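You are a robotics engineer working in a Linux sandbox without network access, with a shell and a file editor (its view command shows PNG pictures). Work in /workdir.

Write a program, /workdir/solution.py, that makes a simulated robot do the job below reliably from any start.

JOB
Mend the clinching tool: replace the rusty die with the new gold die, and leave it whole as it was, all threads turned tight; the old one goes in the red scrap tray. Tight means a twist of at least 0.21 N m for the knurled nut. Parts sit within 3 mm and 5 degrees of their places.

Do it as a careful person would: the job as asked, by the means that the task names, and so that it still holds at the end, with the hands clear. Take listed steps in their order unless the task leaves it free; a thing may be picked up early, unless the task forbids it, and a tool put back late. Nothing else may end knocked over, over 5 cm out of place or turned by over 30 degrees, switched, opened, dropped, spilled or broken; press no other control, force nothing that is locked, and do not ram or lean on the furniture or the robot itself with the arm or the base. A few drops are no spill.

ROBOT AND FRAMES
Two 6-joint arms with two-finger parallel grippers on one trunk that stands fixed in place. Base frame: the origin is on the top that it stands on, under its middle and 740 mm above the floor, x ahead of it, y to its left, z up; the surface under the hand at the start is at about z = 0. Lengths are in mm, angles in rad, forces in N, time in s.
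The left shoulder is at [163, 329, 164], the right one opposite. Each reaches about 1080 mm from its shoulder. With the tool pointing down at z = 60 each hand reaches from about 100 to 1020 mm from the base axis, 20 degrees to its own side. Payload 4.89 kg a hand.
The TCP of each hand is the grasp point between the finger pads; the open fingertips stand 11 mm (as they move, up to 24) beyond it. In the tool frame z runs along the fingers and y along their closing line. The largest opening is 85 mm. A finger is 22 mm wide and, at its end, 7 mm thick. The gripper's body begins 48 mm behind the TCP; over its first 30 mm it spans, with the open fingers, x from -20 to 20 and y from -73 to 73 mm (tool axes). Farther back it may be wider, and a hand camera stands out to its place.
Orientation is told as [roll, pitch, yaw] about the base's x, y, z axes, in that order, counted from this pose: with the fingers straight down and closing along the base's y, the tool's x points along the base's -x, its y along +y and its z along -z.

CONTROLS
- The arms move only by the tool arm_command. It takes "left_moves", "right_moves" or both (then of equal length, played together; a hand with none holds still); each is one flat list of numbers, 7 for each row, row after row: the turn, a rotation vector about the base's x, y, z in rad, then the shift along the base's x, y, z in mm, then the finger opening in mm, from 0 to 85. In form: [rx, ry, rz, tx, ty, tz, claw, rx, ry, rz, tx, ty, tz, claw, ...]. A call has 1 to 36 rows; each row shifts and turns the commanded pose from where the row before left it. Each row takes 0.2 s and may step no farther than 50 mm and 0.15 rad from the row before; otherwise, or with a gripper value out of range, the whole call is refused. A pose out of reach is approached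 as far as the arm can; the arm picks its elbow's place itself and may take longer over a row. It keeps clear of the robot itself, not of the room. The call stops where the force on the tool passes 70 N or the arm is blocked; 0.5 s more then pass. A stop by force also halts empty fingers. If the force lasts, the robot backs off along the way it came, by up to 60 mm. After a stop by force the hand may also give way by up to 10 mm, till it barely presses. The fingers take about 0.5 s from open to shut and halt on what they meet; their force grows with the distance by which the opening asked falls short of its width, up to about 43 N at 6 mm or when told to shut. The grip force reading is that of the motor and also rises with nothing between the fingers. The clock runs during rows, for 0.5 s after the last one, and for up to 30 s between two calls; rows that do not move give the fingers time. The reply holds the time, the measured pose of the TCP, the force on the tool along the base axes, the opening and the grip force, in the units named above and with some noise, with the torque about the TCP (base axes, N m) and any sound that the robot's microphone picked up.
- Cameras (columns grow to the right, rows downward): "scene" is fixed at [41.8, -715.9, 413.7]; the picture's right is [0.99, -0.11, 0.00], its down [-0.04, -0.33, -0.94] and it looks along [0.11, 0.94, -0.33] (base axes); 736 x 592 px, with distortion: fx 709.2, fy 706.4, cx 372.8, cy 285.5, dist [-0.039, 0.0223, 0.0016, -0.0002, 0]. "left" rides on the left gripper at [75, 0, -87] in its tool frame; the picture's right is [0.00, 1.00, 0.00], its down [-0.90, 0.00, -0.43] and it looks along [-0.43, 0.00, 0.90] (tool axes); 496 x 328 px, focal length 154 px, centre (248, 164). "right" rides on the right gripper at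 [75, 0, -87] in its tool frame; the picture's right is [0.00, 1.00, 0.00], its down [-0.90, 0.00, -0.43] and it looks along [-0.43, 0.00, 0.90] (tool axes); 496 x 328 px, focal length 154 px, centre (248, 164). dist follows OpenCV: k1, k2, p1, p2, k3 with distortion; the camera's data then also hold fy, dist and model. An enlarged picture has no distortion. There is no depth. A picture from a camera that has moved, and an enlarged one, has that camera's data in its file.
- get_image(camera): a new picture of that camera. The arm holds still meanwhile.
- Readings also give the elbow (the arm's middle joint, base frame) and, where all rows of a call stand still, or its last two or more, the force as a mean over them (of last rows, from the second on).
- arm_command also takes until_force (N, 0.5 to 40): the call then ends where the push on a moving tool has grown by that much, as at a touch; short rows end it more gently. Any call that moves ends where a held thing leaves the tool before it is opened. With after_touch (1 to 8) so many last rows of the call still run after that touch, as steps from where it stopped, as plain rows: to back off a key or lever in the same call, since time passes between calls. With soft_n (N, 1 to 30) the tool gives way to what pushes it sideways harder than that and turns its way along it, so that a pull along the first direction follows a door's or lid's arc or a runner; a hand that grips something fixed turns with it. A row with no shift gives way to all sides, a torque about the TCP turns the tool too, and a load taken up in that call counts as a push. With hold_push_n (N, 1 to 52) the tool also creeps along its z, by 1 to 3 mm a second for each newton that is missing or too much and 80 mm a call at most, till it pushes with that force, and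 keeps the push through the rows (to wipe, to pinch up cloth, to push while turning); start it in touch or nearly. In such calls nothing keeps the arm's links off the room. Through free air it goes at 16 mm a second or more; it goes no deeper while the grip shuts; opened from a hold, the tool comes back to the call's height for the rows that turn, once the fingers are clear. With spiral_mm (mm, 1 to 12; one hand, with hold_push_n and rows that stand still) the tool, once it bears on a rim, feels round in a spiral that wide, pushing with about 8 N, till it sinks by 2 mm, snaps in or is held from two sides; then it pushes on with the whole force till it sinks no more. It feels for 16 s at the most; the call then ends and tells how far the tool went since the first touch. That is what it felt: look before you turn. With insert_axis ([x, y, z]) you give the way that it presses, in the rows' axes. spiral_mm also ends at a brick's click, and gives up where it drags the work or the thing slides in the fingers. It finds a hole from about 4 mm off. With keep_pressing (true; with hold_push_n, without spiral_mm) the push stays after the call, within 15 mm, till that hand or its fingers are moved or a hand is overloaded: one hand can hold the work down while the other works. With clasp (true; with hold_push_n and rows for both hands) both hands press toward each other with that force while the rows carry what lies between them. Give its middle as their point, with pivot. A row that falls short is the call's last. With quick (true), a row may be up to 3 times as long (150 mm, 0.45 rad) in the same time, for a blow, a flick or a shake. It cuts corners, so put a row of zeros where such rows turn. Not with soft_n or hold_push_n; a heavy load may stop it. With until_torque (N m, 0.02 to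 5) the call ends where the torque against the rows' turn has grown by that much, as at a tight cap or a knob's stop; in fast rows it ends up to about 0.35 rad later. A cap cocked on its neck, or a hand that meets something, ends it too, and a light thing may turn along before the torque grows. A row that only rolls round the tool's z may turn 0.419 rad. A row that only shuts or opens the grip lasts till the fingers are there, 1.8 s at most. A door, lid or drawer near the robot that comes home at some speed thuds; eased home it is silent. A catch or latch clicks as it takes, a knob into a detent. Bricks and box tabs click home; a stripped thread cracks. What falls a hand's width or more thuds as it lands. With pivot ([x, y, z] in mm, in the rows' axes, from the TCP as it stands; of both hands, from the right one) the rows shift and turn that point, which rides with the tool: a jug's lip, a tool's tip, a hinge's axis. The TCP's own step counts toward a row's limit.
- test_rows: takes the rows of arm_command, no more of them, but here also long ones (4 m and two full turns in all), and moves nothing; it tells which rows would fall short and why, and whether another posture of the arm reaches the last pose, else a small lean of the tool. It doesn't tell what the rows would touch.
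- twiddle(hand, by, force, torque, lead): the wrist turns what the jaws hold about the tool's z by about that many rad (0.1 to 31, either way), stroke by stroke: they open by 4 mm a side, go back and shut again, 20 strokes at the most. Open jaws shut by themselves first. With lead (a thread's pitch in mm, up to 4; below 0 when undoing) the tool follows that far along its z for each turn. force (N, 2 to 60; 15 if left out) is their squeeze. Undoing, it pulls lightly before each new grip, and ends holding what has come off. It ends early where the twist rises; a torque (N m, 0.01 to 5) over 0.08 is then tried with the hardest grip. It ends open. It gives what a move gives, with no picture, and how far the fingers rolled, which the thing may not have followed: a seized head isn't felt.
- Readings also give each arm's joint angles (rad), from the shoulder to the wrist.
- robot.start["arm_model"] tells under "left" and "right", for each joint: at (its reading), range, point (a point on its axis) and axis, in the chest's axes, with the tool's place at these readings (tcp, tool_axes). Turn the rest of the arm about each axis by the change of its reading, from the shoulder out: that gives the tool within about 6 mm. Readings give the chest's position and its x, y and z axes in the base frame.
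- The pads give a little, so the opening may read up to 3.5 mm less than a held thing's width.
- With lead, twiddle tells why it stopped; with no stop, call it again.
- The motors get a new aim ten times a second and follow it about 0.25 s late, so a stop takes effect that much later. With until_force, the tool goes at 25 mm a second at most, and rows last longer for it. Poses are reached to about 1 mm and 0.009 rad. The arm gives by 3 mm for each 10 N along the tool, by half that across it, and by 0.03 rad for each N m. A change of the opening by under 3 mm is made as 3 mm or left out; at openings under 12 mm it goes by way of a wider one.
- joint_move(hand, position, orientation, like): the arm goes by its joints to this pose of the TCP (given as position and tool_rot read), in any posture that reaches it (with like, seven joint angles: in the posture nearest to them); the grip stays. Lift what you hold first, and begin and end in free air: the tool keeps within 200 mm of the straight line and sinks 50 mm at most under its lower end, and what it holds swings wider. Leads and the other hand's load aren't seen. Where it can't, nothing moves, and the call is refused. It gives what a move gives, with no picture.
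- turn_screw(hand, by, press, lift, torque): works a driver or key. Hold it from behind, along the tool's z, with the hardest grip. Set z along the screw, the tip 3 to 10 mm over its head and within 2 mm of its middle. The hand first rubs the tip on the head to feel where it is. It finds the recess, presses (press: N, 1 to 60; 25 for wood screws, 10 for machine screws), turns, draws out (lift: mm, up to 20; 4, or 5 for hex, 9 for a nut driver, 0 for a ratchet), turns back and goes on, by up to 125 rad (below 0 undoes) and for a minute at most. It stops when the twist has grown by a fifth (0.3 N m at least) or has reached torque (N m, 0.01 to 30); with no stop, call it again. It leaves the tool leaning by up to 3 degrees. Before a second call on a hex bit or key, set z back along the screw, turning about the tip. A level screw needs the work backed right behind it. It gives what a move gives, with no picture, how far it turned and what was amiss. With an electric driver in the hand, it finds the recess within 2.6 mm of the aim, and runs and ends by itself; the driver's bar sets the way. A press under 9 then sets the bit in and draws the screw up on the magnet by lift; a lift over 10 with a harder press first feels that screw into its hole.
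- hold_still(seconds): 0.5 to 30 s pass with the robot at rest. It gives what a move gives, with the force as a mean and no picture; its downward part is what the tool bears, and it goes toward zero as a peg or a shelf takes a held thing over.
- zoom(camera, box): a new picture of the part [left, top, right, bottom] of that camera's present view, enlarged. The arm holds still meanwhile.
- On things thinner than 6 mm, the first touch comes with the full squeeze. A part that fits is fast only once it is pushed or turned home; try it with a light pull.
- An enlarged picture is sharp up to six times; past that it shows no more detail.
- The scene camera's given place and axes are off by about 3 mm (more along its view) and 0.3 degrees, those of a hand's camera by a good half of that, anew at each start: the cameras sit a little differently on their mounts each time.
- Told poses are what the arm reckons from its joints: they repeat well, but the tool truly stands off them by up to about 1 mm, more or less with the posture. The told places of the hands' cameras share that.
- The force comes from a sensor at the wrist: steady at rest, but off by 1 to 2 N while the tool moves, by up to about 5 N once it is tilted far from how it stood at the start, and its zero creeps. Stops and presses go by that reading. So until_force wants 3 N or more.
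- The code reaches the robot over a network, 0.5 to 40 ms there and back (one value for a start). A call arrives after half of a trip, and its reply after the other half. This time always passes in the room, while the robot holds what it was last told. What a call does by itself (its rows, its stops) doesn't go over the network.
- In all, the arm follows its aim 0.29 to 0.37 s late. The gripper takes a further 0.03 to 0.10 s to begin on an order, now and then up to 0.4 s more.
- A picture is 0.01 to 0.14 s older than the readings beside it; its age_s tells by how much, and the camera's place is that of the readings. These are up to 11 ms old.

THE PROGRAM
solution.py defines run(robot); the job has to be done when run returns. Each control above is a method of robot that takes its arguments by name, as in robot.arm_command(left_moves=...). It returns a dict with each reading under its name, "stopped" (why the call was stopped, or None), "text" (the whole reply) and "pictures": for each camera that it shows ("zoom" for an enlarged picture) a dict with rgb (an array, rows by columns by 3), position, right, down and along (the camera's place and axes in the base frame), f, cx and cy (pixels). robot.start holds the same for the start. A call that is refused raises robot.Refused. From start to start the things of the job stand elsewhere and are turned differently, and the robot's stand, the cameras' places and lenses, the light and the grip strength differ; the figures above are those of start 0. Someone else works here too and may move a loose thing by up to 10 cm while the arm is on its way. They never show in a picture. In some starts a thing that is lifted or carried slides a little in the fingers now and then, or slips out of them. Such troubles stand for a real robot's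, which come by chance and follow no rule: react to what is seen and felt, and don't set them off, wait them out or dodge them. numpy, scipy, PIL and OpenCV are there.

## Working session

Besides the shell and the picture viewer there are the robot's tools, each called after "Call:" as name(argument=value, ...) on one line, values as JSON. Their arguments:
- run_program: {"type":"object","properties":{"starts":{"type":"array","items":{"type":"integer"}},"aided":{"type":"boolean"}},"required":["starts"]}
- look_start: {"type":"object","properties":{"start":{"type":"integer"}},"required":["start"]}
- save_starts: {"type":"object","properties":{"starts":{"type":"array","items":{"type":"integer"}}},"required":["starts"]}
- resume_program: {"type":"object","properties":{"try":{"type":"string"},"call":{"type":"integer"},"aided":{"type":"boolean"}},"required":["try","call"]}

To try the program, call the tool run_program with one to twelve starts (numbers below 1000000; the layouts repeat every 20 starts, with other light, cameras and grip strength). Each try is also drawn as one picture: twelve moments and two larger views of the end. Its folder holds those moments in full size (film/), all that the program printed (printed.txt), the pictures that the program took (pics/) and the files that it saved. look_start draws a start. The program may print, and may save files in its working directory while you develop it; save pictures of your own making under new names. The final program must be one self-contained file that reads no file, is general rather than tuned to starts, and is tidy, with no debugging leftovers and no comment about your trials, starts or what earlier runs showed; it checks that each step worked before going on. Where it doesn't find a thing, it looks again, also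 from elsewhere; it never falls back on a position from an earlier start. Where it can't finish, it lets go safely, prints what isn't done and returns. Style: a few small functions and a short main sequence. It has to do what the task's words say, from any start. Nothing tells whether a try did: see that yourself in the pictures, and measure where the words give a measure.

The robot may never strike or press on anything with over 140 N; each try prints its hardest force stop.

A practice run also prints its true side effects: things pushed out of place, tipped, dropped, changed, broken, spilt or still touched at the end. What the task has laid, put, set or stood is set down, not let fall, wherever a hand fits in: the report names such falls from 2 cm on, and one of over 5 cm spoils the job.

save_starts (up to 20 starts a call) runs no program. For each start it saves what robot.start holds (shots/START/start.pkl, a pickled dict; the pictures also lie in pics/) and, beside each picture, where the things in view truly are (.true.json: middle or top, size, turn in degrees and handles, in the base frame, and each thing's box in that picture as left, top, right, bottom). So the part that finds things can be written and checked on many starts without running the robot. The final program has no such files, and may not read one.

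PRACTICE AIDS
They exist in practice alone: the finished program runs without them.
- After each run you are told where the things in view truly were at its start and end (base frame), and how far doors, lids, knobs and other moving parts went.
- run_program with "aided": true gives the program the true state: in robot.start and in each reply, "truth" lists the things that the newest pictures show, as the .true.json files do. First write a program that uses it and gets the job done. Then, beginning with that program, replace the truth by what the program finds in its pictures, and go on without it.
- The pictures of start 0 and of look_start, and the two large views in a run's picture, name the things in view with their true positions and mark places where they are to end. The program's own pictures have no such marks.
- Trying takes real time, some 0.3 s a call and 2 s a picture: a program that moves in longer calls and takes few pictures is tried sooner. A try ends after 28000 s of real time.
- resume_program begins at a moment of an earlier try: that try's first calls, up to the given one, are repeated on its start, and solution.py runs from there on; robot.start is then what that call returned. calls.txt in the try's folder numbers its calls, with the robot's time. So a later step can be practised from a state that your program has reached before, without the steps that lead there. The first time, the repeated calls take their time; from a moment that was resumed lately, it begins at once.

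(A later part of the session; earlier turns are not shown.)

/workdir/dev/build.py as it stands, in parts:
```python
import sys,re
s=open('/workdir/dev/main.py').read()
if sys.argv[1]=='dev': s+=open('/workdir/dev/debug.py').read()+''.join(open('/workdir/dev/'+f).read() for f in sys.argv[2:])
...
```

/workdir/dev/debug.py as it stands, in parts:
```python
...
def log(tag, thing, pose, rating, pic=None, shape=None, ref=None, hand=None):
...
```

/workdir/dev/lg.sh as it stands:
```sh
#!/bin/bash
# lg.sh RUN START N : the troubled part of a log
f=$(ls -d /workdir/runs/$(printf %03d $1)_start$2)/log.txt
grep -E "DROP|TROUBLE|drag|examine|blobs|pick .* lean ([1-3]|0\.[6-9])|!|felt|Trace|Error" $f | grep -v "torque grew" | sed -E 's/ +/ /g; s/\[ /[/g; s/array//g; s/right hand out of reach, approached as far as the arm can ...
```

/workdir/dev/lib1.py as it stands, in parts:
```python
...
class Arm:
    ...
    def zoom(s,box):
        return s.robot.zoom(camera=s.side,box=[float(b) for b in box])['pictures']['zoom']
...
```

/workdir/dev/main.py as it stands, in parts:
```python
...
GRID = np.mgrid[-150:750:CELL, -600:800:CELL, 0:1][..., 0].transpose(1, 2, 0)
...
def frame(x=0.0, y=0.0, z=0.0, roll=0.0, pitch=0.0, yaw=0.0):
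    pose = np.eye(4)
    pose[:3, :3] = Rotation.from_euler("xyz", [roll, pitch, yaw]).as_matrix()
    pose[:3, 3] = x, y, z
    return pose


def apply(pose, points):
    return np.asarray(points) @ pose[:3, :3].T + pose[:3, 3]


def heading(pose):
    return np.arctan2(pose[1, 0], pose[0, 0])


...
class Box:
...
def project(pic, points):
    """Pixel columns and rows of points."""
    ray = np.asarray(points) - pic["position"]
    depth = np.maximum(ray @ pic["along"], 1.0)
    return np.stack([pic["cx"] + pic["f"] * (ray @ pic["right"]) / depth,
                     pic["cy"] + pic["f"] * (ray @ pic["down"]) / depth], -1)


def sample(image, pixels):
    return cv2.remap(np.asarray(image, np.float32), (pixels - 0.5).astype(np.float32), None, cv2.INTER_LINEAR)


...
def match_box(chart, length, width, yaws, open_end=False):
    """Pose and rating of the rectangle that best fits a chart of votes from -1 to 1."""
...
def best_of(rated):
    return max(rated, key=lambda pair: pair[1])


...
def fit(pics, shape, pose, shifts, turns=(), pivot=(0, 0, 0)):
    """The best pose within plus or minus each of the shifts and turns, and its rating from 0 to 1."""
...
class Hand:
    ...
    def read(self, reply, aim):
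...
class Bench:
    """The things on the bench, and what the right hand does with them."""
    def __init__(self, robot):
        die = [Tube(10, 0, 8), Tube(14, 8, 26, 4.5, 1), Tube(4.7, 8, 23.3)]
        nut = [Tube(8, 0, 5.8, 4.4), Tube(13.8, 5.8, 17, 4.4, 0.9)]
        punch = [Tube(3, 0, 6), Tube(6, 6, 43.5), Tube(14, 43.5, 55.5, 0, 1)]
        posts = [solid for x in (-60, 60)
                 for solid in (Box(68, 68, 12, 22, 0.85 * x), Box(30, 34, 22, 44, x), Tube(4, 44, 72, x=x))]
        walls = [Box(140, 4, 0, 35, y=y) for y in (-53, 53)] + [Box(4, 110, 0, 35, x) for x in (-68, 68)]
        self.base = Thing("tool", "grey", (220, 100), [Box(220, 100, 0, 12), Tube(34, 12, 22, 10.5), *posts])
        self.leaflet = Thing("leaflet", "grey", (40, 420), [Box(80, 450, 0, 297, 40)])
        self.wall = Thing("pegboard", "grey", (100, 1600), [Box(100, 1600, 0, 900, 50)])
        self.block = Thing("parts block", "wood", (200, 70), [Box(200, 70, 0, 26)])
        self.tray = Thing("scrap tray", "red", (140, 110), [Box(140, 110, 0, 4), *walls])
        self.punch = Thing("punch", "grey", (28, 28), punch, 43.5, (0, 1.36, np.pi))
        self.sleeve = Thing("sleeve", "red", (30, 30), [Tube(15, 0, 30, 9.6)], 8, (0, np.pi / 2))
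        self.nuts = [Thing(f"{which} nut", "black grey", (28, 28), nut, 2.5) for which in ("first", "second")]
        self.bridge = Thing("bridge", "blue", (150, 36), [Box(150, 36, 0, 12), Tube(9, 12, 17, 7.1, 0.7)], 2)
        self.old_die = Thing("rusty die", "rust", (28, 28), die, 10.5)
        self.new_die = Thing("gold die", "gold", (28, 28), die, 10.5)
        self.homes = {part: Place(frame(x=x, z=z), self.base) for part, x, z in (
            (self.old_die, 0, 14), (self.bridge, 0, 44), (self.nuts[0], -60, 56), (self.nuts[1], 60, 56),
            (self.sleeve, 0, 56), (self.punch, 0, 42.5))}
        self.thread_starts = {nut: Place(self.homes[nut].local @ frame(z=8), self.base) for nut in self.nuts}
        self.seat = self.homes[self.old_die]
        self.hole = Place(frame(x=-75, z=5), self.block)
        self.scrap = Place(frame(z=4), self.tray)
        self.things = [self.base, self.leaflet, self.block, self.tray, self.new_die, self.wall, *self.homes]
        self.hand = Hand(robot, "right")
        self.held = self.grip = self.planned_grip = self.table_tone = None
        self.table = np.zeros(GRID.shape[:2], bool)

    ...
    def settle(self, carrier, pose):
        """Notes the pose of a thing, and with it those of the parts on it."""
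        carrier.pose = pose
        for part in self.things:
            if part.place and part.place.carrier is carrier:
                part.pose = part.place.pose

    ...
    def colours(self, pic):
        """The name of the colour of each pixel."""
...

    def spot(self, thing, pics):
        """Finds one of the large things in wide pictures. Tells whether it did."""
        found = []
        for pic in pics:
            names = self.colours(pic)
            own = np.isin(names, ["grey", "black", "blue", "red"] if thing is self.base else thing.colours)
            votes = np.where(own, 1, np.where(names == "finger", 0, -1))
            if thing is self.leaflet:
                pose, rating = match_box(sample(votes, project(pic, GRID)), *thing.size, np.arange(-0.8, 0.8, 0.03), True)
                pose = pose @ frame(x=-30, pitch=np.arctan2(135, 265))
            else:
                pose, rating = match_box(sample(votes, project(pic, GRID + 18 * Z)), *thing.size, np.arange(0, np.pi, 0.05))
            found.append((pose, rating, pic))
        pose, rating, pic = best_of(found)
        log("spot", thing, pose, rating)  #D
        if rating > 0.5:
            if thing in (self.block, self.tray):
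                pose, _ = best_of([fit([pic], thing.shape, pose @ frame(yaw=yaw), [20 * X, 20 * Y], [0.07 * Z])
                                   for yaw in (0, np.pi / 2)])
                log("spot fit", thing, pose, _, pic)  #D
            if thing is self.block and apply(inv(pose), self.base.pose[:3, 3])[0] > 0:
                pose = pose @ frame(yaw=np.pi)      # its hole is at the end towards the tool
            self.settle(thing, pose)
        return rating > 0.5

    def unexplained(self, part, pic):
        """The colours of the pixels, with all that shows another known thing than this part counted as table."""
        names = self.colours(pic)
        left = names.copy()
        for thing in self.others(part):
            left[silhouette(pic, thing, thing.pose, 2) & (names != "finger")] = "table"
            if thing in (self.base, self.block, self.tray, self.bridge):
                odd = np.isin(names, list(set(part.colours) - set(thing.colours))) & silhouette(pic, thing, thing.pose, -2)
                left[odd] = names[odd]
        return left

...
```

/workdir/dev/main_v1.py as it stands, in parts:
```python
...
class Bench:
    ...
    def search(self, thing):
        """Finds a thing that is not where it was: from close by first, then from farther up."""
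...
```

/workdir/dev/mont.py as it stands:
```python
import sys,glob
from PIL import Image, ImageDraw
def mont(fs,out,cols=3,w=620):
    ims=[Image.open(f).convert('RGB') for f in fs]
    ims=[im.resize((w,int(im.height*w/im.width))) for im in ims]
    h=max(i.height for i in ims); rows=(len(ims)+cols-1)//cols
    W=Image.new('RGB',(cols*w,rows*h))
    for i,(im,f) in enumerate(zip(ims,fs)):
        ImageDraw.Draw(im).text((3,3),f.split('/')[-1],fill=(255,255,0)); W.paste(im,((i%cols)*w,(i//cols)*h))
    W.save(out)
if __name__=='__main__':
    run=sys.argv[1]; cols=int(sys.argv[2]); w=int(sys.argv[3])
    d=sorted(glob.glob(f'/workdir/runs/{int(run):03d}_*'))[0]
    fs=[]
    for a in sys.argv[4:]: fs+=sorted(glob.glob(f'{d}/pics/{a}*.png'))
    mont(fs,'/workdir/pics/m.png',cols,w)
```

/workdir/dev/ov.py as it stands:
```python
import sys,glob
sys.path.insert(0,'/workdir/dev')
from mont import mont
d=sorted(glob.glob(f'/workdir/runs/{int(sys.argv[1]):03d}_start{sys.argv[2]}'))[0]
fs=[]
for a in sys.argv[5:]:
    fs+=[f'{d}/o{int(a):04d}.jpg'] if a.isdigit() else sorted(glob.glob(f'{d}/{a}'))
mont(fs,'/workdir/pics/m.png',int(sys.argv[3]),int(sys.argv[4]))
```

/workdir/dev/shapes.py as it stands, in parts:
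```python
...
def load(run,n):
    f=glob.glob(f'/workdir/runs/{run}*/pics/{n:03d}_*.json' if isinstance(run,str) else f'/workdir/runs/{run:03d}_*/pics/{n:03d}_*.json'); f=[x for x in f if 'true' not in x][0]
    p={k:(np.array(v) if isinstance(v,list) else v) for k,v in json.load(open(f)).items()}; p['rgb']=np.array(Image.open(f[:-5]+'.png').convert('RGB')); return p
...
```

```bash
cd /workdir; echo ==89;  bash dev/lg.sh 22 89 60 150 | grep -v "examined"; echo ==91;  bash dev/lg.sh 22 91 30 150 | grep -v "examined"; echo == 87; bash dev/lg.sh 22 87 8 150
```

```text
==89
[15s #5] blobs gold die [(196, 357, 0.3)]
[69s #45] DROP sleeve row 6 at [127.8 145.8 43.8]
[72s #47] TROUBLE the sleeve slipped
[76s #50] blobs sleeve [(143, 95, 0.1)]
[86s #56] examine sleeve [140.9 97.4 0.4] yaw -0.0 r 0.95 ([141.0, 98.0], 0.0, -83.0, 0)
[209s #132] DROP first nut row 15 at [219. 239. 68.2]
[211s #134] TROUBLE the first nut slipped
[215s #137] blobs first nut [(241, 74, 0.2), (239, 2, -0.2), (246, 258, 0.4)]
[225s #143] examine first nut [245.9 258.2 0.9] yaw -0.0 r 0.78 ([246.0, 258.0], 0.0, 1.0, 0)
[234s #148] TROUBLE the first nut is not where it should be
[238s #151] blobs first nut [(233, 70, 0.1), (315, 273, 0.0)]
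[269s #163] examine first nut [318. 273.7 0.9] yaw 0.0 r 0.77 ([318.0, 274.0], 0.0, -3.0, 0)
[430s #309] DROP rusty die row 11 at [157.4 -44. 83.3]
[432s #311] TROUBLE the rusty die slipped
[437s #314] blobs rusty die [(65, 106, 0.5)]
[448s #320] examine rusty die [55.9 94.1 14.4] yaw -134.5 tilt 92 r 0.68 ([64.0, 104.0], -6.0, 137.0, 90)
[457s #328] pick rusty die lean 0.7 at [73.4 113.5 52.68 -0. 0.87 0.83]
[497s #369] DROP gold die row 12 at [149.1 116. 47.4]
[499s #371] TROUBLE the gold die slipped
[503s #374] blobs gold die [(96, 188, -0.9), (133, 145, 0.1)]
[514s #380] examine gold die [144.8 150.7 14.7] yaw 22.2 tilt 93 r 0.64 ([132.0, 146.0], -5.0, 114.0, 90)
[514s #381] drag gold die True [-0.31 -0.95 0. ] [130.51 147.15 51.5 0. 0. 1.05]
[532s #387] TROUBLE the gold die or its place is out of reach
[535s #390] blobs gold die [(98, 188, -0.8), (119, 132, 0.1)]
[545s #396] examine gold die [133. 136.9 15.3] yaw 21.9 tilt 94 r 0.62 ([120.0, 132.0], -5.0, 114.0, 90)
[564s #430] pick gold die lean 1.57 at [116.5 129.2 65.8 0. 0. 3.53]
[586s #473] blobs gold die [(292, -128, 0.3)]
[596s #479] examine gold die [291.1 -142. 14.1] yaw -84.6 tilt 90 r 0.67 ([291.0, -129.0], -5.0, 0.0, 90)
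[608s #488] pick gold die lean 0.7 at [292.2 -114.4 52.83 0. 0.87 1.57]
[661s #546] DROP bridge row 1 at [74.6 171.2 67.1]
[663s #548] TROUBLE the bridge slipped
[667s #551] blobs bridge [(39, 205, 0.7), (102, 191, -3.1)]
[678s #557] examine bridge [40.2 206.5 -0.1] yaw 89.8 tilt 3 r 0.82 ([39.0, 207.0], 0.0, -90.0, 0)
[924s #715] DROP sleeve row 7 at [213.3 99.3 104.2]
[927s #717] TROUBLE the sleeve slipped
[930s #720] blobs sleeve [(89, 156, 0.2)]
[941s #726] examine sleeve [83.4 168.6 13.3] yaw -68.6 tilt 90 r 0.91 ([90.0, 156.0], -4.0, -153.0, 90)
[947s #734] pick sleeve lean 0.7 at [97.6 140.95 54.32 0. 0.87 -1.09]
[1000s #782] DROP punch row 7 at [312.6 243.3 79.2]
[1002s #784] TROUBLE the punch slipped
[1007s #787] blobs punch [(313, 292, 0.5)]
[1018s #793] examine punch [311.6 322.4 4.4] yaw -77.1 tilt 78 r 0.50 ([313.0, 295.0], -10.0, -100.0, 78)
[1018s #794] drag punch True [-1. -0.06 0. ] [316.9 274.66 53.21 0. 0. 0.52]
[1042s #800] TROUBLE the punch or its place is out of reach
[1044s #803] blobs punch [(301, 289, 0.8)]
[1055s #809] examine punch [305.2 323.3 3.8] yaw -102.9 tilt 78 r 0.52 ([301.0, 297.0], -14.0, -15.0, 78)
[1061s #812] pick punch lean 0.7 at [296.64 271.32 55.65 0. 0.66 -1.73]
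[1070s #819] TROUBLE the punch slipped
[1075s #822] blobs punch [(316, 290, 0.7)]
[1086s #828] examine punch [313. 322.9 4.1] yaw -85.7 tilt 78 r 0.50 ([315.0, 296.0], -11.0, -47.0, 78)
[1086s #829] drag punch True [-1. -0.06 0. ] [320.47 275.3 53.21 0. 0. 0.52]
[1111s #835] TROUBLE the punch or its place is out of reach
[1114s #838] blobs punch [(295, 292, 0.8)]
[1124s #844] examine punch [302.3 323.6 2.8] yaw -111.2 tilt 77 r 0.52 ([296.0, 298.0], -14.0, -9.0, 78)
[1131s #847] pick punch lean 0.7 at [289.4 271.4 55.77 0. 0.66 -1.82]
[1140s #855] ! ['stopped in row 15 (right hand): the held thing left the tool; ']
[1143s #857] TROUBLE the punch slipped
[1146s #860] blobs punch [(303, 304, 0.8)]
[1156s #866] examine punch [283.5 331.9 4.7] yaw -56.7 tilt 78 r 0.49 ([299.0, 310.0], -13.0, 40.0, 78)
==91
[15s #5] blobs gold die [(145, 242, 0.1)]
[300s #191] ! ['heard: thud']
[301s #192] DROP bridge row 9 at [63.6 166.6 67.5]
[304s #194] TROUBLE the bridge slipped
[307s #197] blobs bridge [(112, 123, 0.8)]
[318s #203] examine bridge [110.5 130.5 0.7] yaw -88.1 tilt 1 r 0.80 ([110.0, 130.0], 0.0, -88.0, 0)
[414s #275] DROP bridge row 11 at [196.1 100.5 109.5]
[417s #277] TROUBLE the bridge slipped
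[420s #280] blobs bridge [(136, 106, 0.7)]
[431s #286] examine bridge [138.4 105.8 -0.5] yaw -93.4 tilt 8 r 0.81 ([136.0, 105.0], 0.0, -94.0, 0)
[431s #287] drag bridge True [-0.65 -0.76 0. ] [139.52 108.14 40.95 0. 0. 1.57]
[474s #293] TROUBLE the bridge or its place is out of reach
[478s #296] blobs bridge [(118, 84, 0.8)]
[488s #302] examine bridge [119.5 83.6 -0.1] yaw -93.6 r 0.80 ([119.0, 83.0], 0.0, -94.0, 0)
[532s #335] DROP first nut row 3 at [230.5 8.2 110.5]
[535s #337] TROUBLE the first nut slipped
[539s #340] blobs first nut [(231, -49, 0.5), (236, 117, -0.1), (615, 638, 0.2)]
[549s #346] examine first nut [231.6 -48.9 1. ] yaw -0.0 r 0.76 ([231.0, -49.0], 0.0, -6.0, 0)
[940s #578] TROUBLE the sleeve is not where it should be
[944s #581] blobs sleeve []
[964s #590] blobs sleeve []
[967s #593] blobs sleeve []
[972s #596] blobs sleeve []
[975s #600] blobs sleeve []
[982s #603] blobs sleeve []
== 87
[14s #5] blobs gold die [(311, 302, 0.6)]
[44s #23] DROP punch row 6 at [314.4 203.3 104.9]
[46s #25] TROUBLE the punch slipped
[50s #28] blobs punch []
[61s #34] examined punch [314.32 203.76 0. ]
[75s #37] blobs punch []
[78s #40] blobs punch []
[83s #43] blobs punch []
```

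```bash
cd /workdir; tail -8 runs/022_start80/calls.txt | cut -c1-300; echo; sed -n '34,44p' runs/022_start90/calls.txt | cut -c1-250; echo; sed -n '/#812\]/,/#857\]/p' runs/022_start89/log.txt | cut -c1-200
```

```text
236 348.3 s arm_command
237 349.6 s arm_command
238 349.6 s zoom
239 351.4 s arm_command
240 352.2 s arm_command
241 353.2 s arm_command
242 354.3 s arm_command
243 355.1 s arm_command

34 66.3 s zoom
35 78.1 s test_rows
36 86.6 s arm_command
37 87.9 s arm_command
38 90.1 s arm_command
39 91.0 s arm_command
40 95.0 s arm_command
41 95.9 s arm_command
42 97.4 s arm_command
43 97.5 s test_rows
44 103.6 s arm_command

[1061s #812] pick punch lean 0.7 at [296.64 271.32  55.65   0.     0.66  -1.73]
[1061s #813] measure punch [305.1 323.    4.6] yaw -99.2 tilt 78 r 0.40 d [-0.09 -0.27  0.  ] rot [-0.  0.  0.] ([301.0, 297.0], -14.0, -15.0, 78)
[1065s #816] gripped at [296.3 271.6  28.3] yaw -1.74 off [-0.3  0.7  0. ] w 27.7 F [2.6 0.6 1.8] T 0.21 
[1067s #817] lifted at [297.2 272.   52.8] yaw -1.73  w 0.0 F [ 2.8 -1.3 12.3] T 0.18 
[1070s #819] TROUBLE the punch slipped
[1075s #822] blobs punch [(316, 290, 0.7)]
[1086s #828] examine punch [313.  322.9   4.1] yaw -85.7 tilt 78 r 0.50  ([315.0, 296.0], -11.0, -47.0, 78)
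[1086s #829] drag punch True [-1.   -0.06  0.  ] [320.47 275.3   53.21   0.     0.     0.52]
[1111s #835] TROUBLE the punch or its place is out of reach
[1114s #838] blobs punch [(295, 292, 0.8)]
[1124s #844] examine punch [302.3 323.6   2.8] yaw -111.2 tilt 77 r 0.52  ([296.0, 298.0], -14.0, -9.0, 78)
[1131s #847] pick punch lean 0.7 at [289.4  271.4   55.77   0.     0.66  -1.82]
[1131s #848] measure punch [302.5 323.6   4.6] yaw -104.6 tilt 78 r 0.38 d [ 0.16 -0.06  0.  ] rot [ 0.  0. -0.] ([296.0, 298.0], -14.0, -9.0, 78)
[1135s #851] gripped at [289.2 272.8  28.2] yaw -1.83 off [ 0.   0.3 -0.1] w 27.7 F [2.6 0.3 1.8] T 0.19 
[1137s #852] lifted at [289.4 272.6  46.5] yaw -1.83  w 27.7 F [ 2.  -0.2  0.4] T 0.15 
[1137s #854] travel 0 30 [[289, 273, 95], [290, 286, 95], [291, 299, 95], [293, 312, 95], [294, 325, 95], [295, 338, 95], [296, 351, 95], [297, 364, 96], [298, 377, 96], [299, 390, 96]]
[1140s #855]   ! ['stopped in row 15 (right hand): the held thing left the tool; the commanded pose is now the measured one']
[1143s #857] TROUBLE the punch slipped
```

```bash
cd /workdir; python3 dev/ov.py 22 89 3 500 809 813 844 848; ls runs/022_start90/pics | head -30 | tr '\n' ' '
```

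```text
000_left.json 000_left.png 000_right.json 000_right.png 000_scene.json 000_scene.png 005_zoom.json 005_zoom.png 007_zoom.json 007_zoom.png 010_zoom.json 010_zoom.png 013_zoom.json 013_zoom.png 017_zoom.json 017_zoom.png 036_zoom.json 036_zoom.png 039_zoom.json 039_zoom.png 043_zoom.json 043_zoom.png 058_zoom.json 058_zoom.png 061_zoom.json 061_zoom.png 065_zoom.json 065_zoom.png 080_zoom.json 080_zoom.png 
```

View /workdir/pics/m.png

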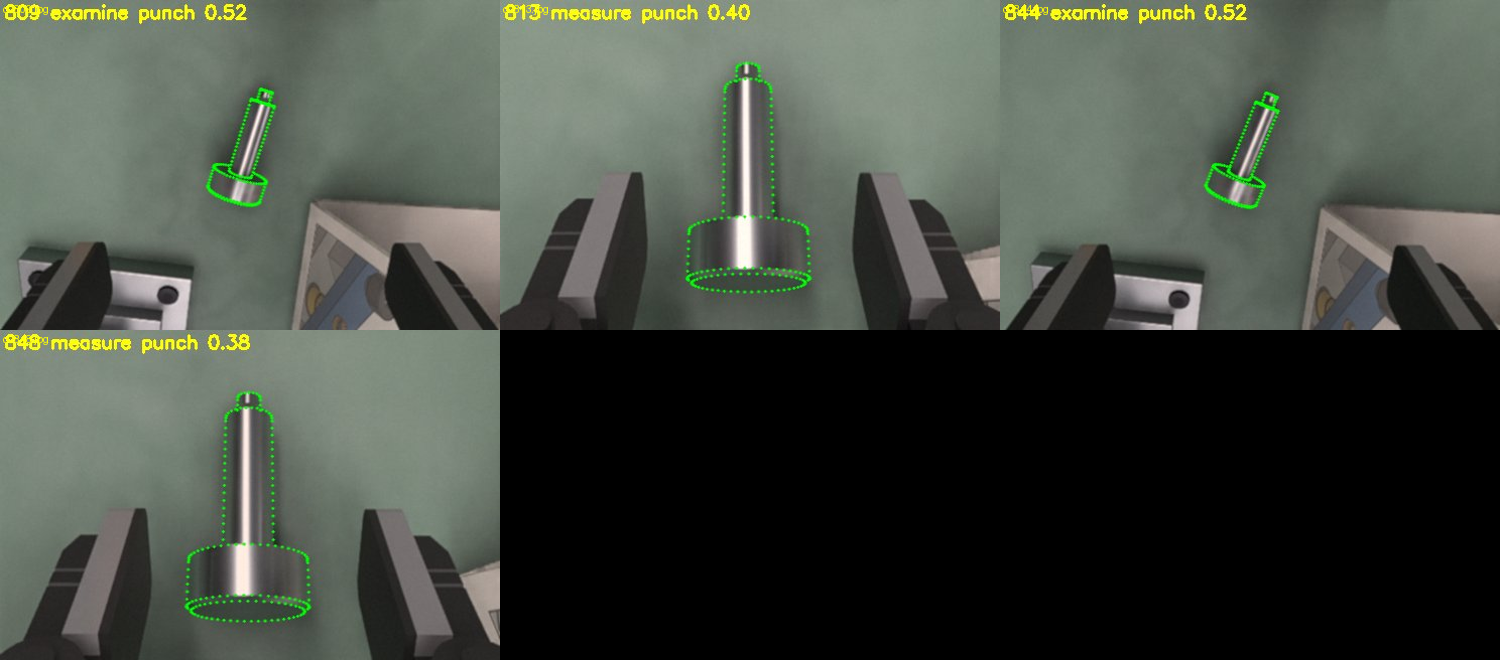

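```bash
cd /workdir; cat > solution.py <<'E'
import numpy as np
from PIL import Image
def run(robot):
    def show(r): print(r['right_position'], r['right_tool_rot'], r['right_wrist_force'], r['right_width'], r['stopped'])
    show(robot.start)
    def pic(n):
        Image.fromarray(robot.zoom(camera='right', box=[148,100,348,232])['pictures']['zoom']['rgb']).save(f'd{n}.png')
    pic(0)
    r=robot.arm_command(right_moves=[0,0,0,0,0,-2.4,0]*5, until_force=4); show(r); pic(1)
    r=robot.arm_command(right_moves=[0]*7); show(r)
    for k in range(4):
        r=robot.arm_command(right_moves=[0,0,0,-2,-0.1,-0.1,0]*4, until_force=25); show(r); pic(2+k)
E
```

```text
(no output)
```

Call:
resume_program(try="022_start90", call=37)

```text
start 90: the program ran to its end; ended at 97 s after 12 calls; force stops 0; side effects: none; picture: runs/023_start90/film.png
truly, at the start (base frame, mm): gold die middle [15.0, 276.0, 13.0], turned -108.0 degrees; guide bridge middle [180.0, 100.0, 53.0], turned -90.0 degrees; red spring sleeve middle [180.0, 100.0, 71.0], turned -90.0 degrees; punch middle [180.0, 100.0, 70.0], turned -90.0 degrees; knurled nut middle [180.0, 160.0, 65.0], turned -90.0 degrees; knurled nut middle [180.0, 40.0, 65.0], turned -90.0 degrees; red scrap tray middle [218.0, -243.0, 18.0], turned -80.0 degrees; parts block middle [260.0, 480.0, 13.0], turned -90.0 degrees
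truly, at the end (base frame, mm): gold die middle [15.0, 276.0, 13.0], turned -108.0 degrees; guide bridge middle [180.0, 100.0, 53.0], turned -90.0 degrees; red spring sleeve middle [180.0, 100.0, 71.0], turned -90.0 degrees; punch middle [241.0, 256.0, 10.0], turned -2.0 degrees; knurled nut middle [180.0, 160.0, 65.0], turned -90.0 degrees; rusty die middle [180.0, 100.0, 27.0], turned -90.0 degrees; red scrap tray top [218.0, -243.0, 4.0], turned -80.0 degrees; parts block middle [260.0, 480.0, 13.0], turned -90.0 degrees; leaflet middle [375.0, 109.0, 133.0], turned -88.0 degrees
[237.0, 280.0, 68.8] [0.002, 0.4, 2.615] [0.3, 0.7, 0.7] 0.0 None
[237.1, 279.9, 57.3] [0.0, 0.4, 2.615] [0.3, 0.9, 0.4] 0.0 None
[237.1, 279.9, 57.2] [0.0, 0.4, 2.615] [0.2, 0.8, 0.4] 0.0 None
[229.2, 279.4, 56.6] [0.0, 0.4, 2.615] [1.0, 1.3, 0.5] 0.0 None
[220.7, 278.6, 55.3] [0.0, 0.4, 2.615] [1.0, 1.2, 0.5] 0.0 None
[212.7, 278.2, 55.4] [0.0, 0.4, 2.615] [1.4, 0.7, 0.0] 0.0 None
[205.6, 278.2, 55.3] [0.0, 0.4, 2.615] [0.7, 0.5, 0.2] 0.0 None
```

```bash
cd /workdir; cat > solution.py <<'E'
import numpy as np
from PIL import Image
def run(robot):
    def show(r): print(r['right_position'], r['right_tool_rot'], r['right_wrist_force'], r['right_width'], r['stopped'])
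    show(robot.start)
    def pic(n):
        Image.fromarray(robot.zoom(camera='right', box=[148,100,348,232])['pictures']['zoom']['rgb']).save(f'd{n}.png')
    pic(0)
    r=robot.arm_command(right_moves=[0,0,0,0,0,-2.9,0]*10, until_force=4); show(r); pic(1)
    r=robot.arm_command(right_moves=[0]*7); show(r)
    for k in range(4):
        r=robot.arm_command(right_moves=[0,0,0,-2,-0.1,-0.1,0]*4, until_force=25); show(r); pic(2+k)
E
```

```text
(no output)
```

Call:
resume_program(try="022_start90", call=37)

```text
start 90: the program ran to its end; ended at 98 s after 12 calls; force stops 0; side effects: none; picture: runs/024_start90/film.png
truly, at the start (base frame, mm): gold die middle [15.0, 276.0, 13.0], turned -108.0 degrees; guide bridge middle [180.0, 100.0, 53.0], turned -90.0 degrees; red spring sleeve middle [180.0, 100.0, 71.0], turned -90.0 degrees; punch middle [180.0, 100.0, 70.0], turned -90.0 degrees; knurled nut middle [180.0, 160.0, 65.0], turned -90.0 degrees; knurled nut middle [180.0, 40.0, 65.0], turned -90.0 degrees; red scrap tray middle [218.0, -243.0, 18.0], turned -80.0 degrees; parts block middle [260.0, 480.0, 13.0], turned -90.0 degrees
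truly, at the end (base frame, mm): gold die middle [15.0, 276.0, 13.0], turned -108.0 degrees; guide bridge middle [180.0, 100.0, 53.0], turned -90.0 degrees; red spring sleeve middle [180.0, 100.0, 71.0], turned -90.0 degrees; punch middle [239.0, 255.0, 10.0], turned -2.0 degrees; knurled nut middle [180.0, 160.0, 65.0], turned -90.0 degrees; rusty die middle [180.0, 100.0, 27.0], turned -90.0 degrees; red scrap tray top [218.0, -243.0, 4.0], turned -80.0 degrees; parts block middle [260.0, 480.0, 13.0], turned -90.0 degrees; leaflet middle [375.0, 109.0, 133.0], turned -88.0 degrees
[237.0, 280.0, 68.8] [0.002, 0.4, 2.615] [0.3, 0.7, 0.7] 0.0 None
[236.7, 280.3, 53.8] [0.0, 0.398, 2.615] [0.1, 1.3, 2.4] 0.0 stopped in row 8 (right hand): the force on the tool changed by as much as was asked; the commanded pose now lies on the row's line, as far along as the tool got
[236.7, 280.2, 53.8] [0.0, 0.398, 2.615] [0.1, 1.0, 2.3] 0.0 None
[229.6, 279.0, 53.3] [0.0, 0.4, 2.615] [1.2, 0.9, 0.7] 0.0 None
[220.8, 279.0, 52.8] [0.0, 0.4, 2.615] [1.1, 0.7, 0.6] 0.0 None
[213.2, 278.8, 52.6] [0.002, 0.4, 2.615] [0.9, 0.7, 0.0] 0.0 None
[205.1, 278.2, 52.2] [0.0, 0.4, 2.615] [1.1, 0.9, 0.1] 0.0 None
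```

```bash
cd /workdir; python3 -c "
import sys; sys.path.insert(0,'dev')
from mont import mont; import glob
mont(sorted(glob.glob('runs/024_start90/d?.png')),'pics/m.png',3,460)"
```

```text
(no output)
```

View /workdir/pics/m.png

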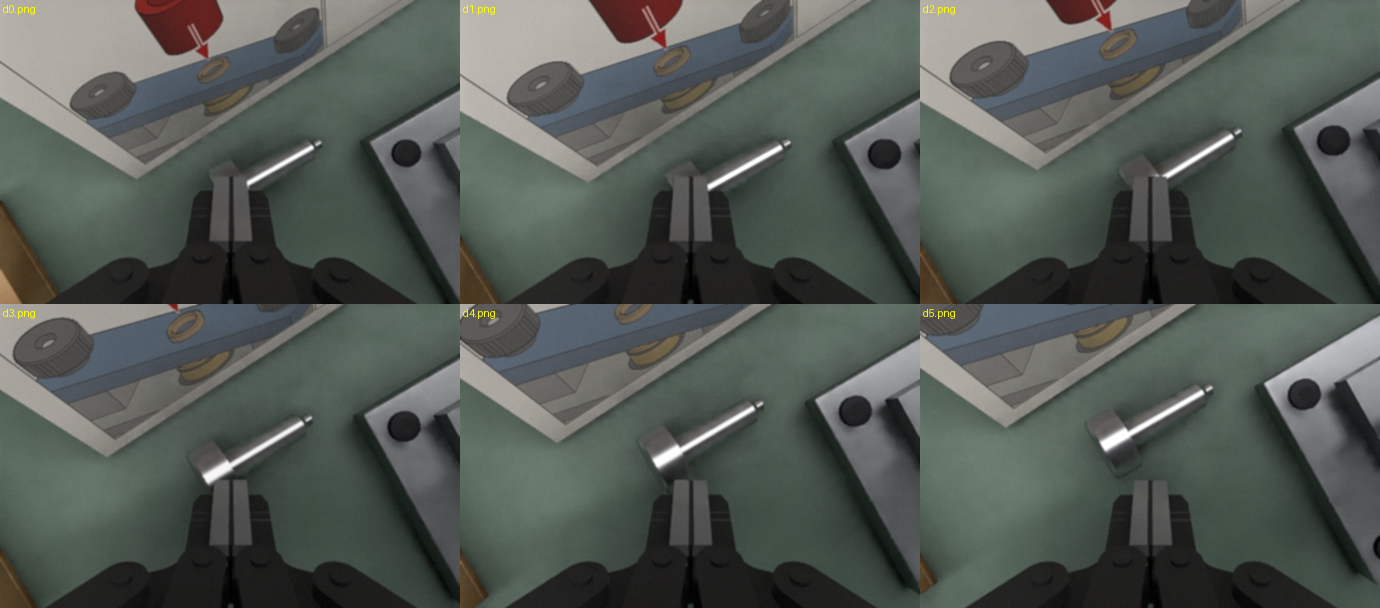

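```bash
cd /workdir; cp dev/main.py dev/main_v5.py; grep -h "out of reach, appr" runs/0{15,19,21,22}*/log.txt | sed -E 's/.*can: //' | cut -c1-150 | sort | uniq -c | sort -rn | head -12
cat > dev/t13.py <<'E'
# leaflet accuracy on the first two wide pictures of runs
import main as M, pickle, sys, json, glob, numpy as np, re, time
from main import *
from PIL import Image
np.set_printoptions(precision=1,suppress=True)
class R: pass
r=R(); r.start=pickle.load(open('/workdir/shots/0/start.pkl','rb'))
M.log=lambda *a,**k: out.append(a[3])
seen=set()
for d in sorted(glob.glob('/workdir/runs/0[12]*_start*'))[::-1]:
    try: L=[l for l in open(d+'/log.txt') if 'spot leaflet' in l]
    except: continue
    m=L and re.search(r'\(\[([-\d.]+), ([-\d.]+)\], [-\d.]+, ([-\d.]+)',L[0])
    s=int(d.split('start')[1])
    if not m or s in seen: continue
    seen.add(s); x,y,t=map(float,m.groups())
    W=[]
    for f in sorted(glob.glob(f'{d}/pics/*zoom.json'),key=lambda f:int(f.split('/')[-1].split('_')[0]))[:2]:
        j=json.load(open(f)); W.append(dict({k:np.array(v) if isinstance(v,list) else v for k,v in j.items()},rgb=np.array(Image.open(f[:-4]+'png').convert('RGB'))))
    b=Bench(r); b.colours(W[0]); out=[]; t0=time.time(); b.spot(b.leaflet,W)
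    p=b.leaflet.pose; T=frame(x,y,yaw=np.radians(t+90))
    print(s, s%20, (x,y,t+90), 'foot', apply(inv(T),p[:3,3])[:2], 'dyaw %.1f'%(np.degrees(heading(p))-t-90), np.round(out,2).tolist(), '%.1fs'%(time.time()-t0))
E
python3 - <<'E'
s=open('/workdir/dev/main.py').read()
old=s[s.index("    def spot(self, thing, pics):"):s.index("    def unexplained")]
new='''    def spot(self, thing, pics):
        """Finds one of the large things in wide pictures. Tells whether it did."""
        sheet, found = thing is self.leaflet, []
        yaws = np.arange(-0.48, 0.5, 0.03) if sheet else np.arange(0, np.pi, 0.05)
        for pic in pics:
            names = self.colours(pic)
            own = np.isin(names, ["grey", "black", "blue", "red"] if thing is self.base else thing.colours)
            votes = sample(np.where(own, 1, np.where(names == "finger", 0, -1)), project(pic, GRID + (0 if sheet else 18) * Z))
            found.append((pic, *match_box(votes, *thing.size, yaws, sheet)))
        pic, pose, rating = max(found, key=lambda match: match[2])
        log("spot", thing, pose, rating)  #D
        if rating < 0.5:
            return False
        if sheet:
            pose, _ = fit(pics, [Box(0.2, 420, 0, 297)], pose @ frame(x=-20, pitch=0.47), [12 * X, 35 * Y], [0.06 * Z])
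        elif thing is not self.base:
            pose, _ = best_of([fit([pic], thing.shape, pose @ frame(yaw=yaw), [20 * X, 20 * Y], [0.07 * Z])
                               for yaw in (0, np.pi / 2)])
        log("spot fit", thing, pose, _, pic) if thing is not self.base else 0  #D
        if thing is self.block and apply(inv(pose), self.base.pose[:3, 3])[0] > 0:
            pose = pose @ frame(yaw=np.pi)      # its hole is at the end towards the tool
        self.settle(thing, pose)
        return True

'''
s=s.replace(old,new).replace("[Box(80, 450, 0, 297, 40)]","[Box(80, 420, 0, 297, 40)]")
open('/workdir/dev/main.py','w').write(s)
E
cd dev; python3 t13.py
```

```text
      5 row 2 (row 2: the arm would meet the robot's body; short by 4.0 mm and 0.105 rad)"]
      4 row 17 (row 17: the arm would meet the robot's body; short by 2.0 mm and 0.105 rad)"]
      4 row 15 (row 15: the arm would meet the robot's body; short by 10.0 mm and 0.07 rad)"]
      2 row 17 (row 17: the arm would meet the robot's body; short by 2.0 mm and 0.122 rad)"]
      2 row 17 (row 17: the arm would meet the robot's body; short by 2.0 mm and 0.087 rad)"]
      1 row 5 (row 5: the arm would meet the robot's body; short by 7.0 mm and 0.087 rad)"]
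      1 row 4 (row 4: the arm would meet the robot's body; short by 10.0 mm and 0.07 rad)"]
      1 row 3 (row 3: joint 3 at its end (1 is at the shoulder); short by 25.0 mm and 0.0 rad)']
      1 row 2 (row 2: the arm would meet the robot's body; short by 4.0 mm and 0.122 rad)"]
      1 row 2 (row 2: the arm would meet the robot's body; short by 19.0 mm and 0.017 rad)"]
      1 row 2 (row 2: the arm would meet the robot's body; short by 17.0 mm and 0.017 rad)"]
      1 row 2 (row 2: the arm would meet the robot's body; short by 16.0 mm and 0.07 rad)"]
91 11 (433.0, 108.0, 9.0) foot [-94.8  -1.2] dyaw 1.0 [0.85, 0.36] 1.2s
90 10 (375.0, 109.0, 2.0) foot [-97.8  -1.9] dyaw 1.2 [0.86, 0.4] 1.1s
89 9 (454.0, 65.0, 5.0) foot [-93.8  -0.9] dyaw 0.5 [0.86, 0.38] 1.1s
87 7 (530.0, 225.0, 12.0) foot [-90.9   4.1] dyaw -1.5 [0.86, 0.47] 1.1s
86 6 (570.0, 28.0, 3.0) foot [-97.4  -1. ] dyaw 0.7 [0.86, 0.4] 1.1s
85 5 (519.0, 129.0, 1.0) foot [-93.6  -0.8] dyaw 0.5 [0.85, 0.39] 1.1s
81 1 (589.0, -23.0, 10.0) foot [-96.   -4.7] dyaw 0.5 [0.86, 0.42] 1.1s
80 0 (489.0, 129.0, 10.0) foot [-93.6   1.6] dyaw 0.1 [0.86, 0.4] 1.1s
66 6 (570.0, 28.0, 3.0) foot [-94.9  -2.1] dyaw 0.2 [0.86, 0.39] 1.1s
65 5 (518.0, 129.0, 1.0) foot [-90.    0.8] dyaw 0.3 [0.87, 0.39] 1.1s
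64 4 (575.0, -41.0, -11.0) foot [-92.8  -3. ] dyaw 0.5 [0.85, 0.4] 1.1s
62 2 (483.0, 50.0, 3.0) foot [-94.2  -4.4] dyaw 0.3 [0.86, 0.42] 1.0s
61 1 (589.0, -23.0, 10.0) foot [-93.    1.5] dyaw -0.1 [0.85, 0.42] 1.2s
88 8 (561.0, 209.0, 12.0) foot [-95.8   1.9] dyaw 0.1 [0.87, 0.43] 1.1s
84 4 (575.0, -41.0, -11.0) foot [-93.6  -4.5] dyaw 1.1 [0.86, 0.39] 1.2s
83 3 (540.0, 63.0, -14.0) foot [-94.3   2.3] dyaw 0.5 [0.87, 0.37] 1.1s
82 2 (483.0, 50.0, 3.0) foot [-92.   -0.6] dyaw -0.4 [0.87, 0.43] 1.1s
79 19 (399.0, 40.0, -8.0) foot [-95.8  -1.6] dyaw 1.1 [0.85, 0.39] 1.1s
78 18 (568.0, -106.0, 4.0) foot [-94.   0.] dyaw 0.7 [0.86, 0.39] 1.2s
77 17 (580.0, -11.0, -5.0) foot [-93.6   0.9] dyaw 0.4 [0.87, 0.42] 1.1s
76 16 (468.0, 184.0, -12.0) foot [-95.5   3. ] dyaw 0.3 [0.87, 0.41] 1.2s
72 12 (487.0, 115.0, 4.0) foot [-95.1   0.9] dyaw 0.1 [0.85, 0.35] 1.2s
60 0 (489.0, 129.0, 10.0) foot [-93.2   4.6] dyaw -1.8 [0.86, 0.41] 1.1s
40 0 (489.0, 129.0, 10.0) foot [-94.9   1.5] dyaw 0.2 [0.87, 0.38] 1.1s
58 18 (568.0, -106.0, 4.0) foot [-91.7  -0.5] dyaw 0.0 [0.86, 0.41] 1.1s
57 17 (580.0, -11.0, -5.0) foot [-91.7  -0.5] dyaw 0.2 [0.88, 0.42] 1.2s
56 16 (468.0, 184.0, -12.0) foot [-97.6  -1.5] dyaw 0.1 [0.88, 0.42] 1.1s
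55 15 (439.0, 134.0, 6.0) foot [-95.7   1.7] dyaw -0.0 [0.86, 0.38] 1.2s
52 12 (487.0, 115.0, 4.0) foot [-93.   -0.3] dyaw 0.5 [0.85, 0.37] 1.1s
50 10 (375.0, 109.0, 2.0) foot [-92.4  -1.6] dyaw -0.2 [0.85, 0.39] 1.1s
49 9 (454.0, 65.0, 5.0) foot [-92.3  -1. ] dyaw 0.4 [0.87, 0.38] 1.1s
47 7 (530.0, 225.0, 12.0) foot [-93.3   0.8] dyaw 0.1 [0.86, 0.47] 1.2s
41 1 (589.0, -23.0, 10.0) foot [-91.2  -0.3] dyaw -0.5 [0.87, 0.41] 1.1s
35 15 (439.0, 134.0, 6.0) foot [-94.6   4. ] dyaw -1.4 [0.85, 0.39] 1.2s
34 14 (538.0, -137.0, -1.0) foot [-96.3   1.3] dyaw 0.5 [0.87, 0.44] 1.1s
32 12 (487.0, 115.0, 4.0) foot [-90.4  -1.8] dyaw 0.8 [0.85, 0.37] 1.1s
31 11 (433.0, 108.0, 9.0) foot [-93.9   0.7] dyaw -0.4 [0.85, 0.4] 1.1s
29 9 (454.0, 65.0, 5.0) foot [-93.9  -5.2] dyaw 0.1 [0.86, 0.39] 1.1s
28 8 (561.0, 209.0, 12.0) foot [-95.4  -4.4] dyaw -0.1 [0.87, 0.43] 1.1s
27 7 (530.0, 225.0, 12.0) foot [-94.5   1.9] dyaw 0.4 [0.86, 0.48] 1.1s
26 6 (570.0, 28.0, 3.0) foot [-94.9  -2.4] dyaw 0.3 [0.88, 0.4] 1.1s
24 4 (575.0, -41.0, -11.0) foot [-92.5  -3.1] dyaw 0.6 [0.85, 0.41] 1.1s
23 3 (540.0, 63.0, -14.0) foot [-94.6   0.5] dyaw 1.1 [0.86, 0.41] 1.1s
21 1 (589.0, -23.0, 10.0) foot [-92.3  -0.4] dyaw 0.0 [0.85, 0.42] 1.1s
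20 0 (489.0, 129.0, 10.0) foot [-94.2   8.1] dyaw -2.5 [0.86, 0.4] 1.1s
33 13 (457.0, 64.0, 13.0) foot [-91.8  -0.9] dyaw 0.7 [0.85, 0.39] 1.2s
30 10 (375.0, 109.0, 2.0) foot [-94.4  -0.1] dyaw 0.1 [0.85, 0.41] 1.1s
25 5 (518.0, 129.0, 1.0) foot [-92.8  -3.1] dyaw 0.7 [0.85, 0.41] 1.1s
22 2 (483.0, 50.0, 3.0) foot [-92.3  -1.9] dyaw 0.2 [0.85, 0.43] 1.1s
```

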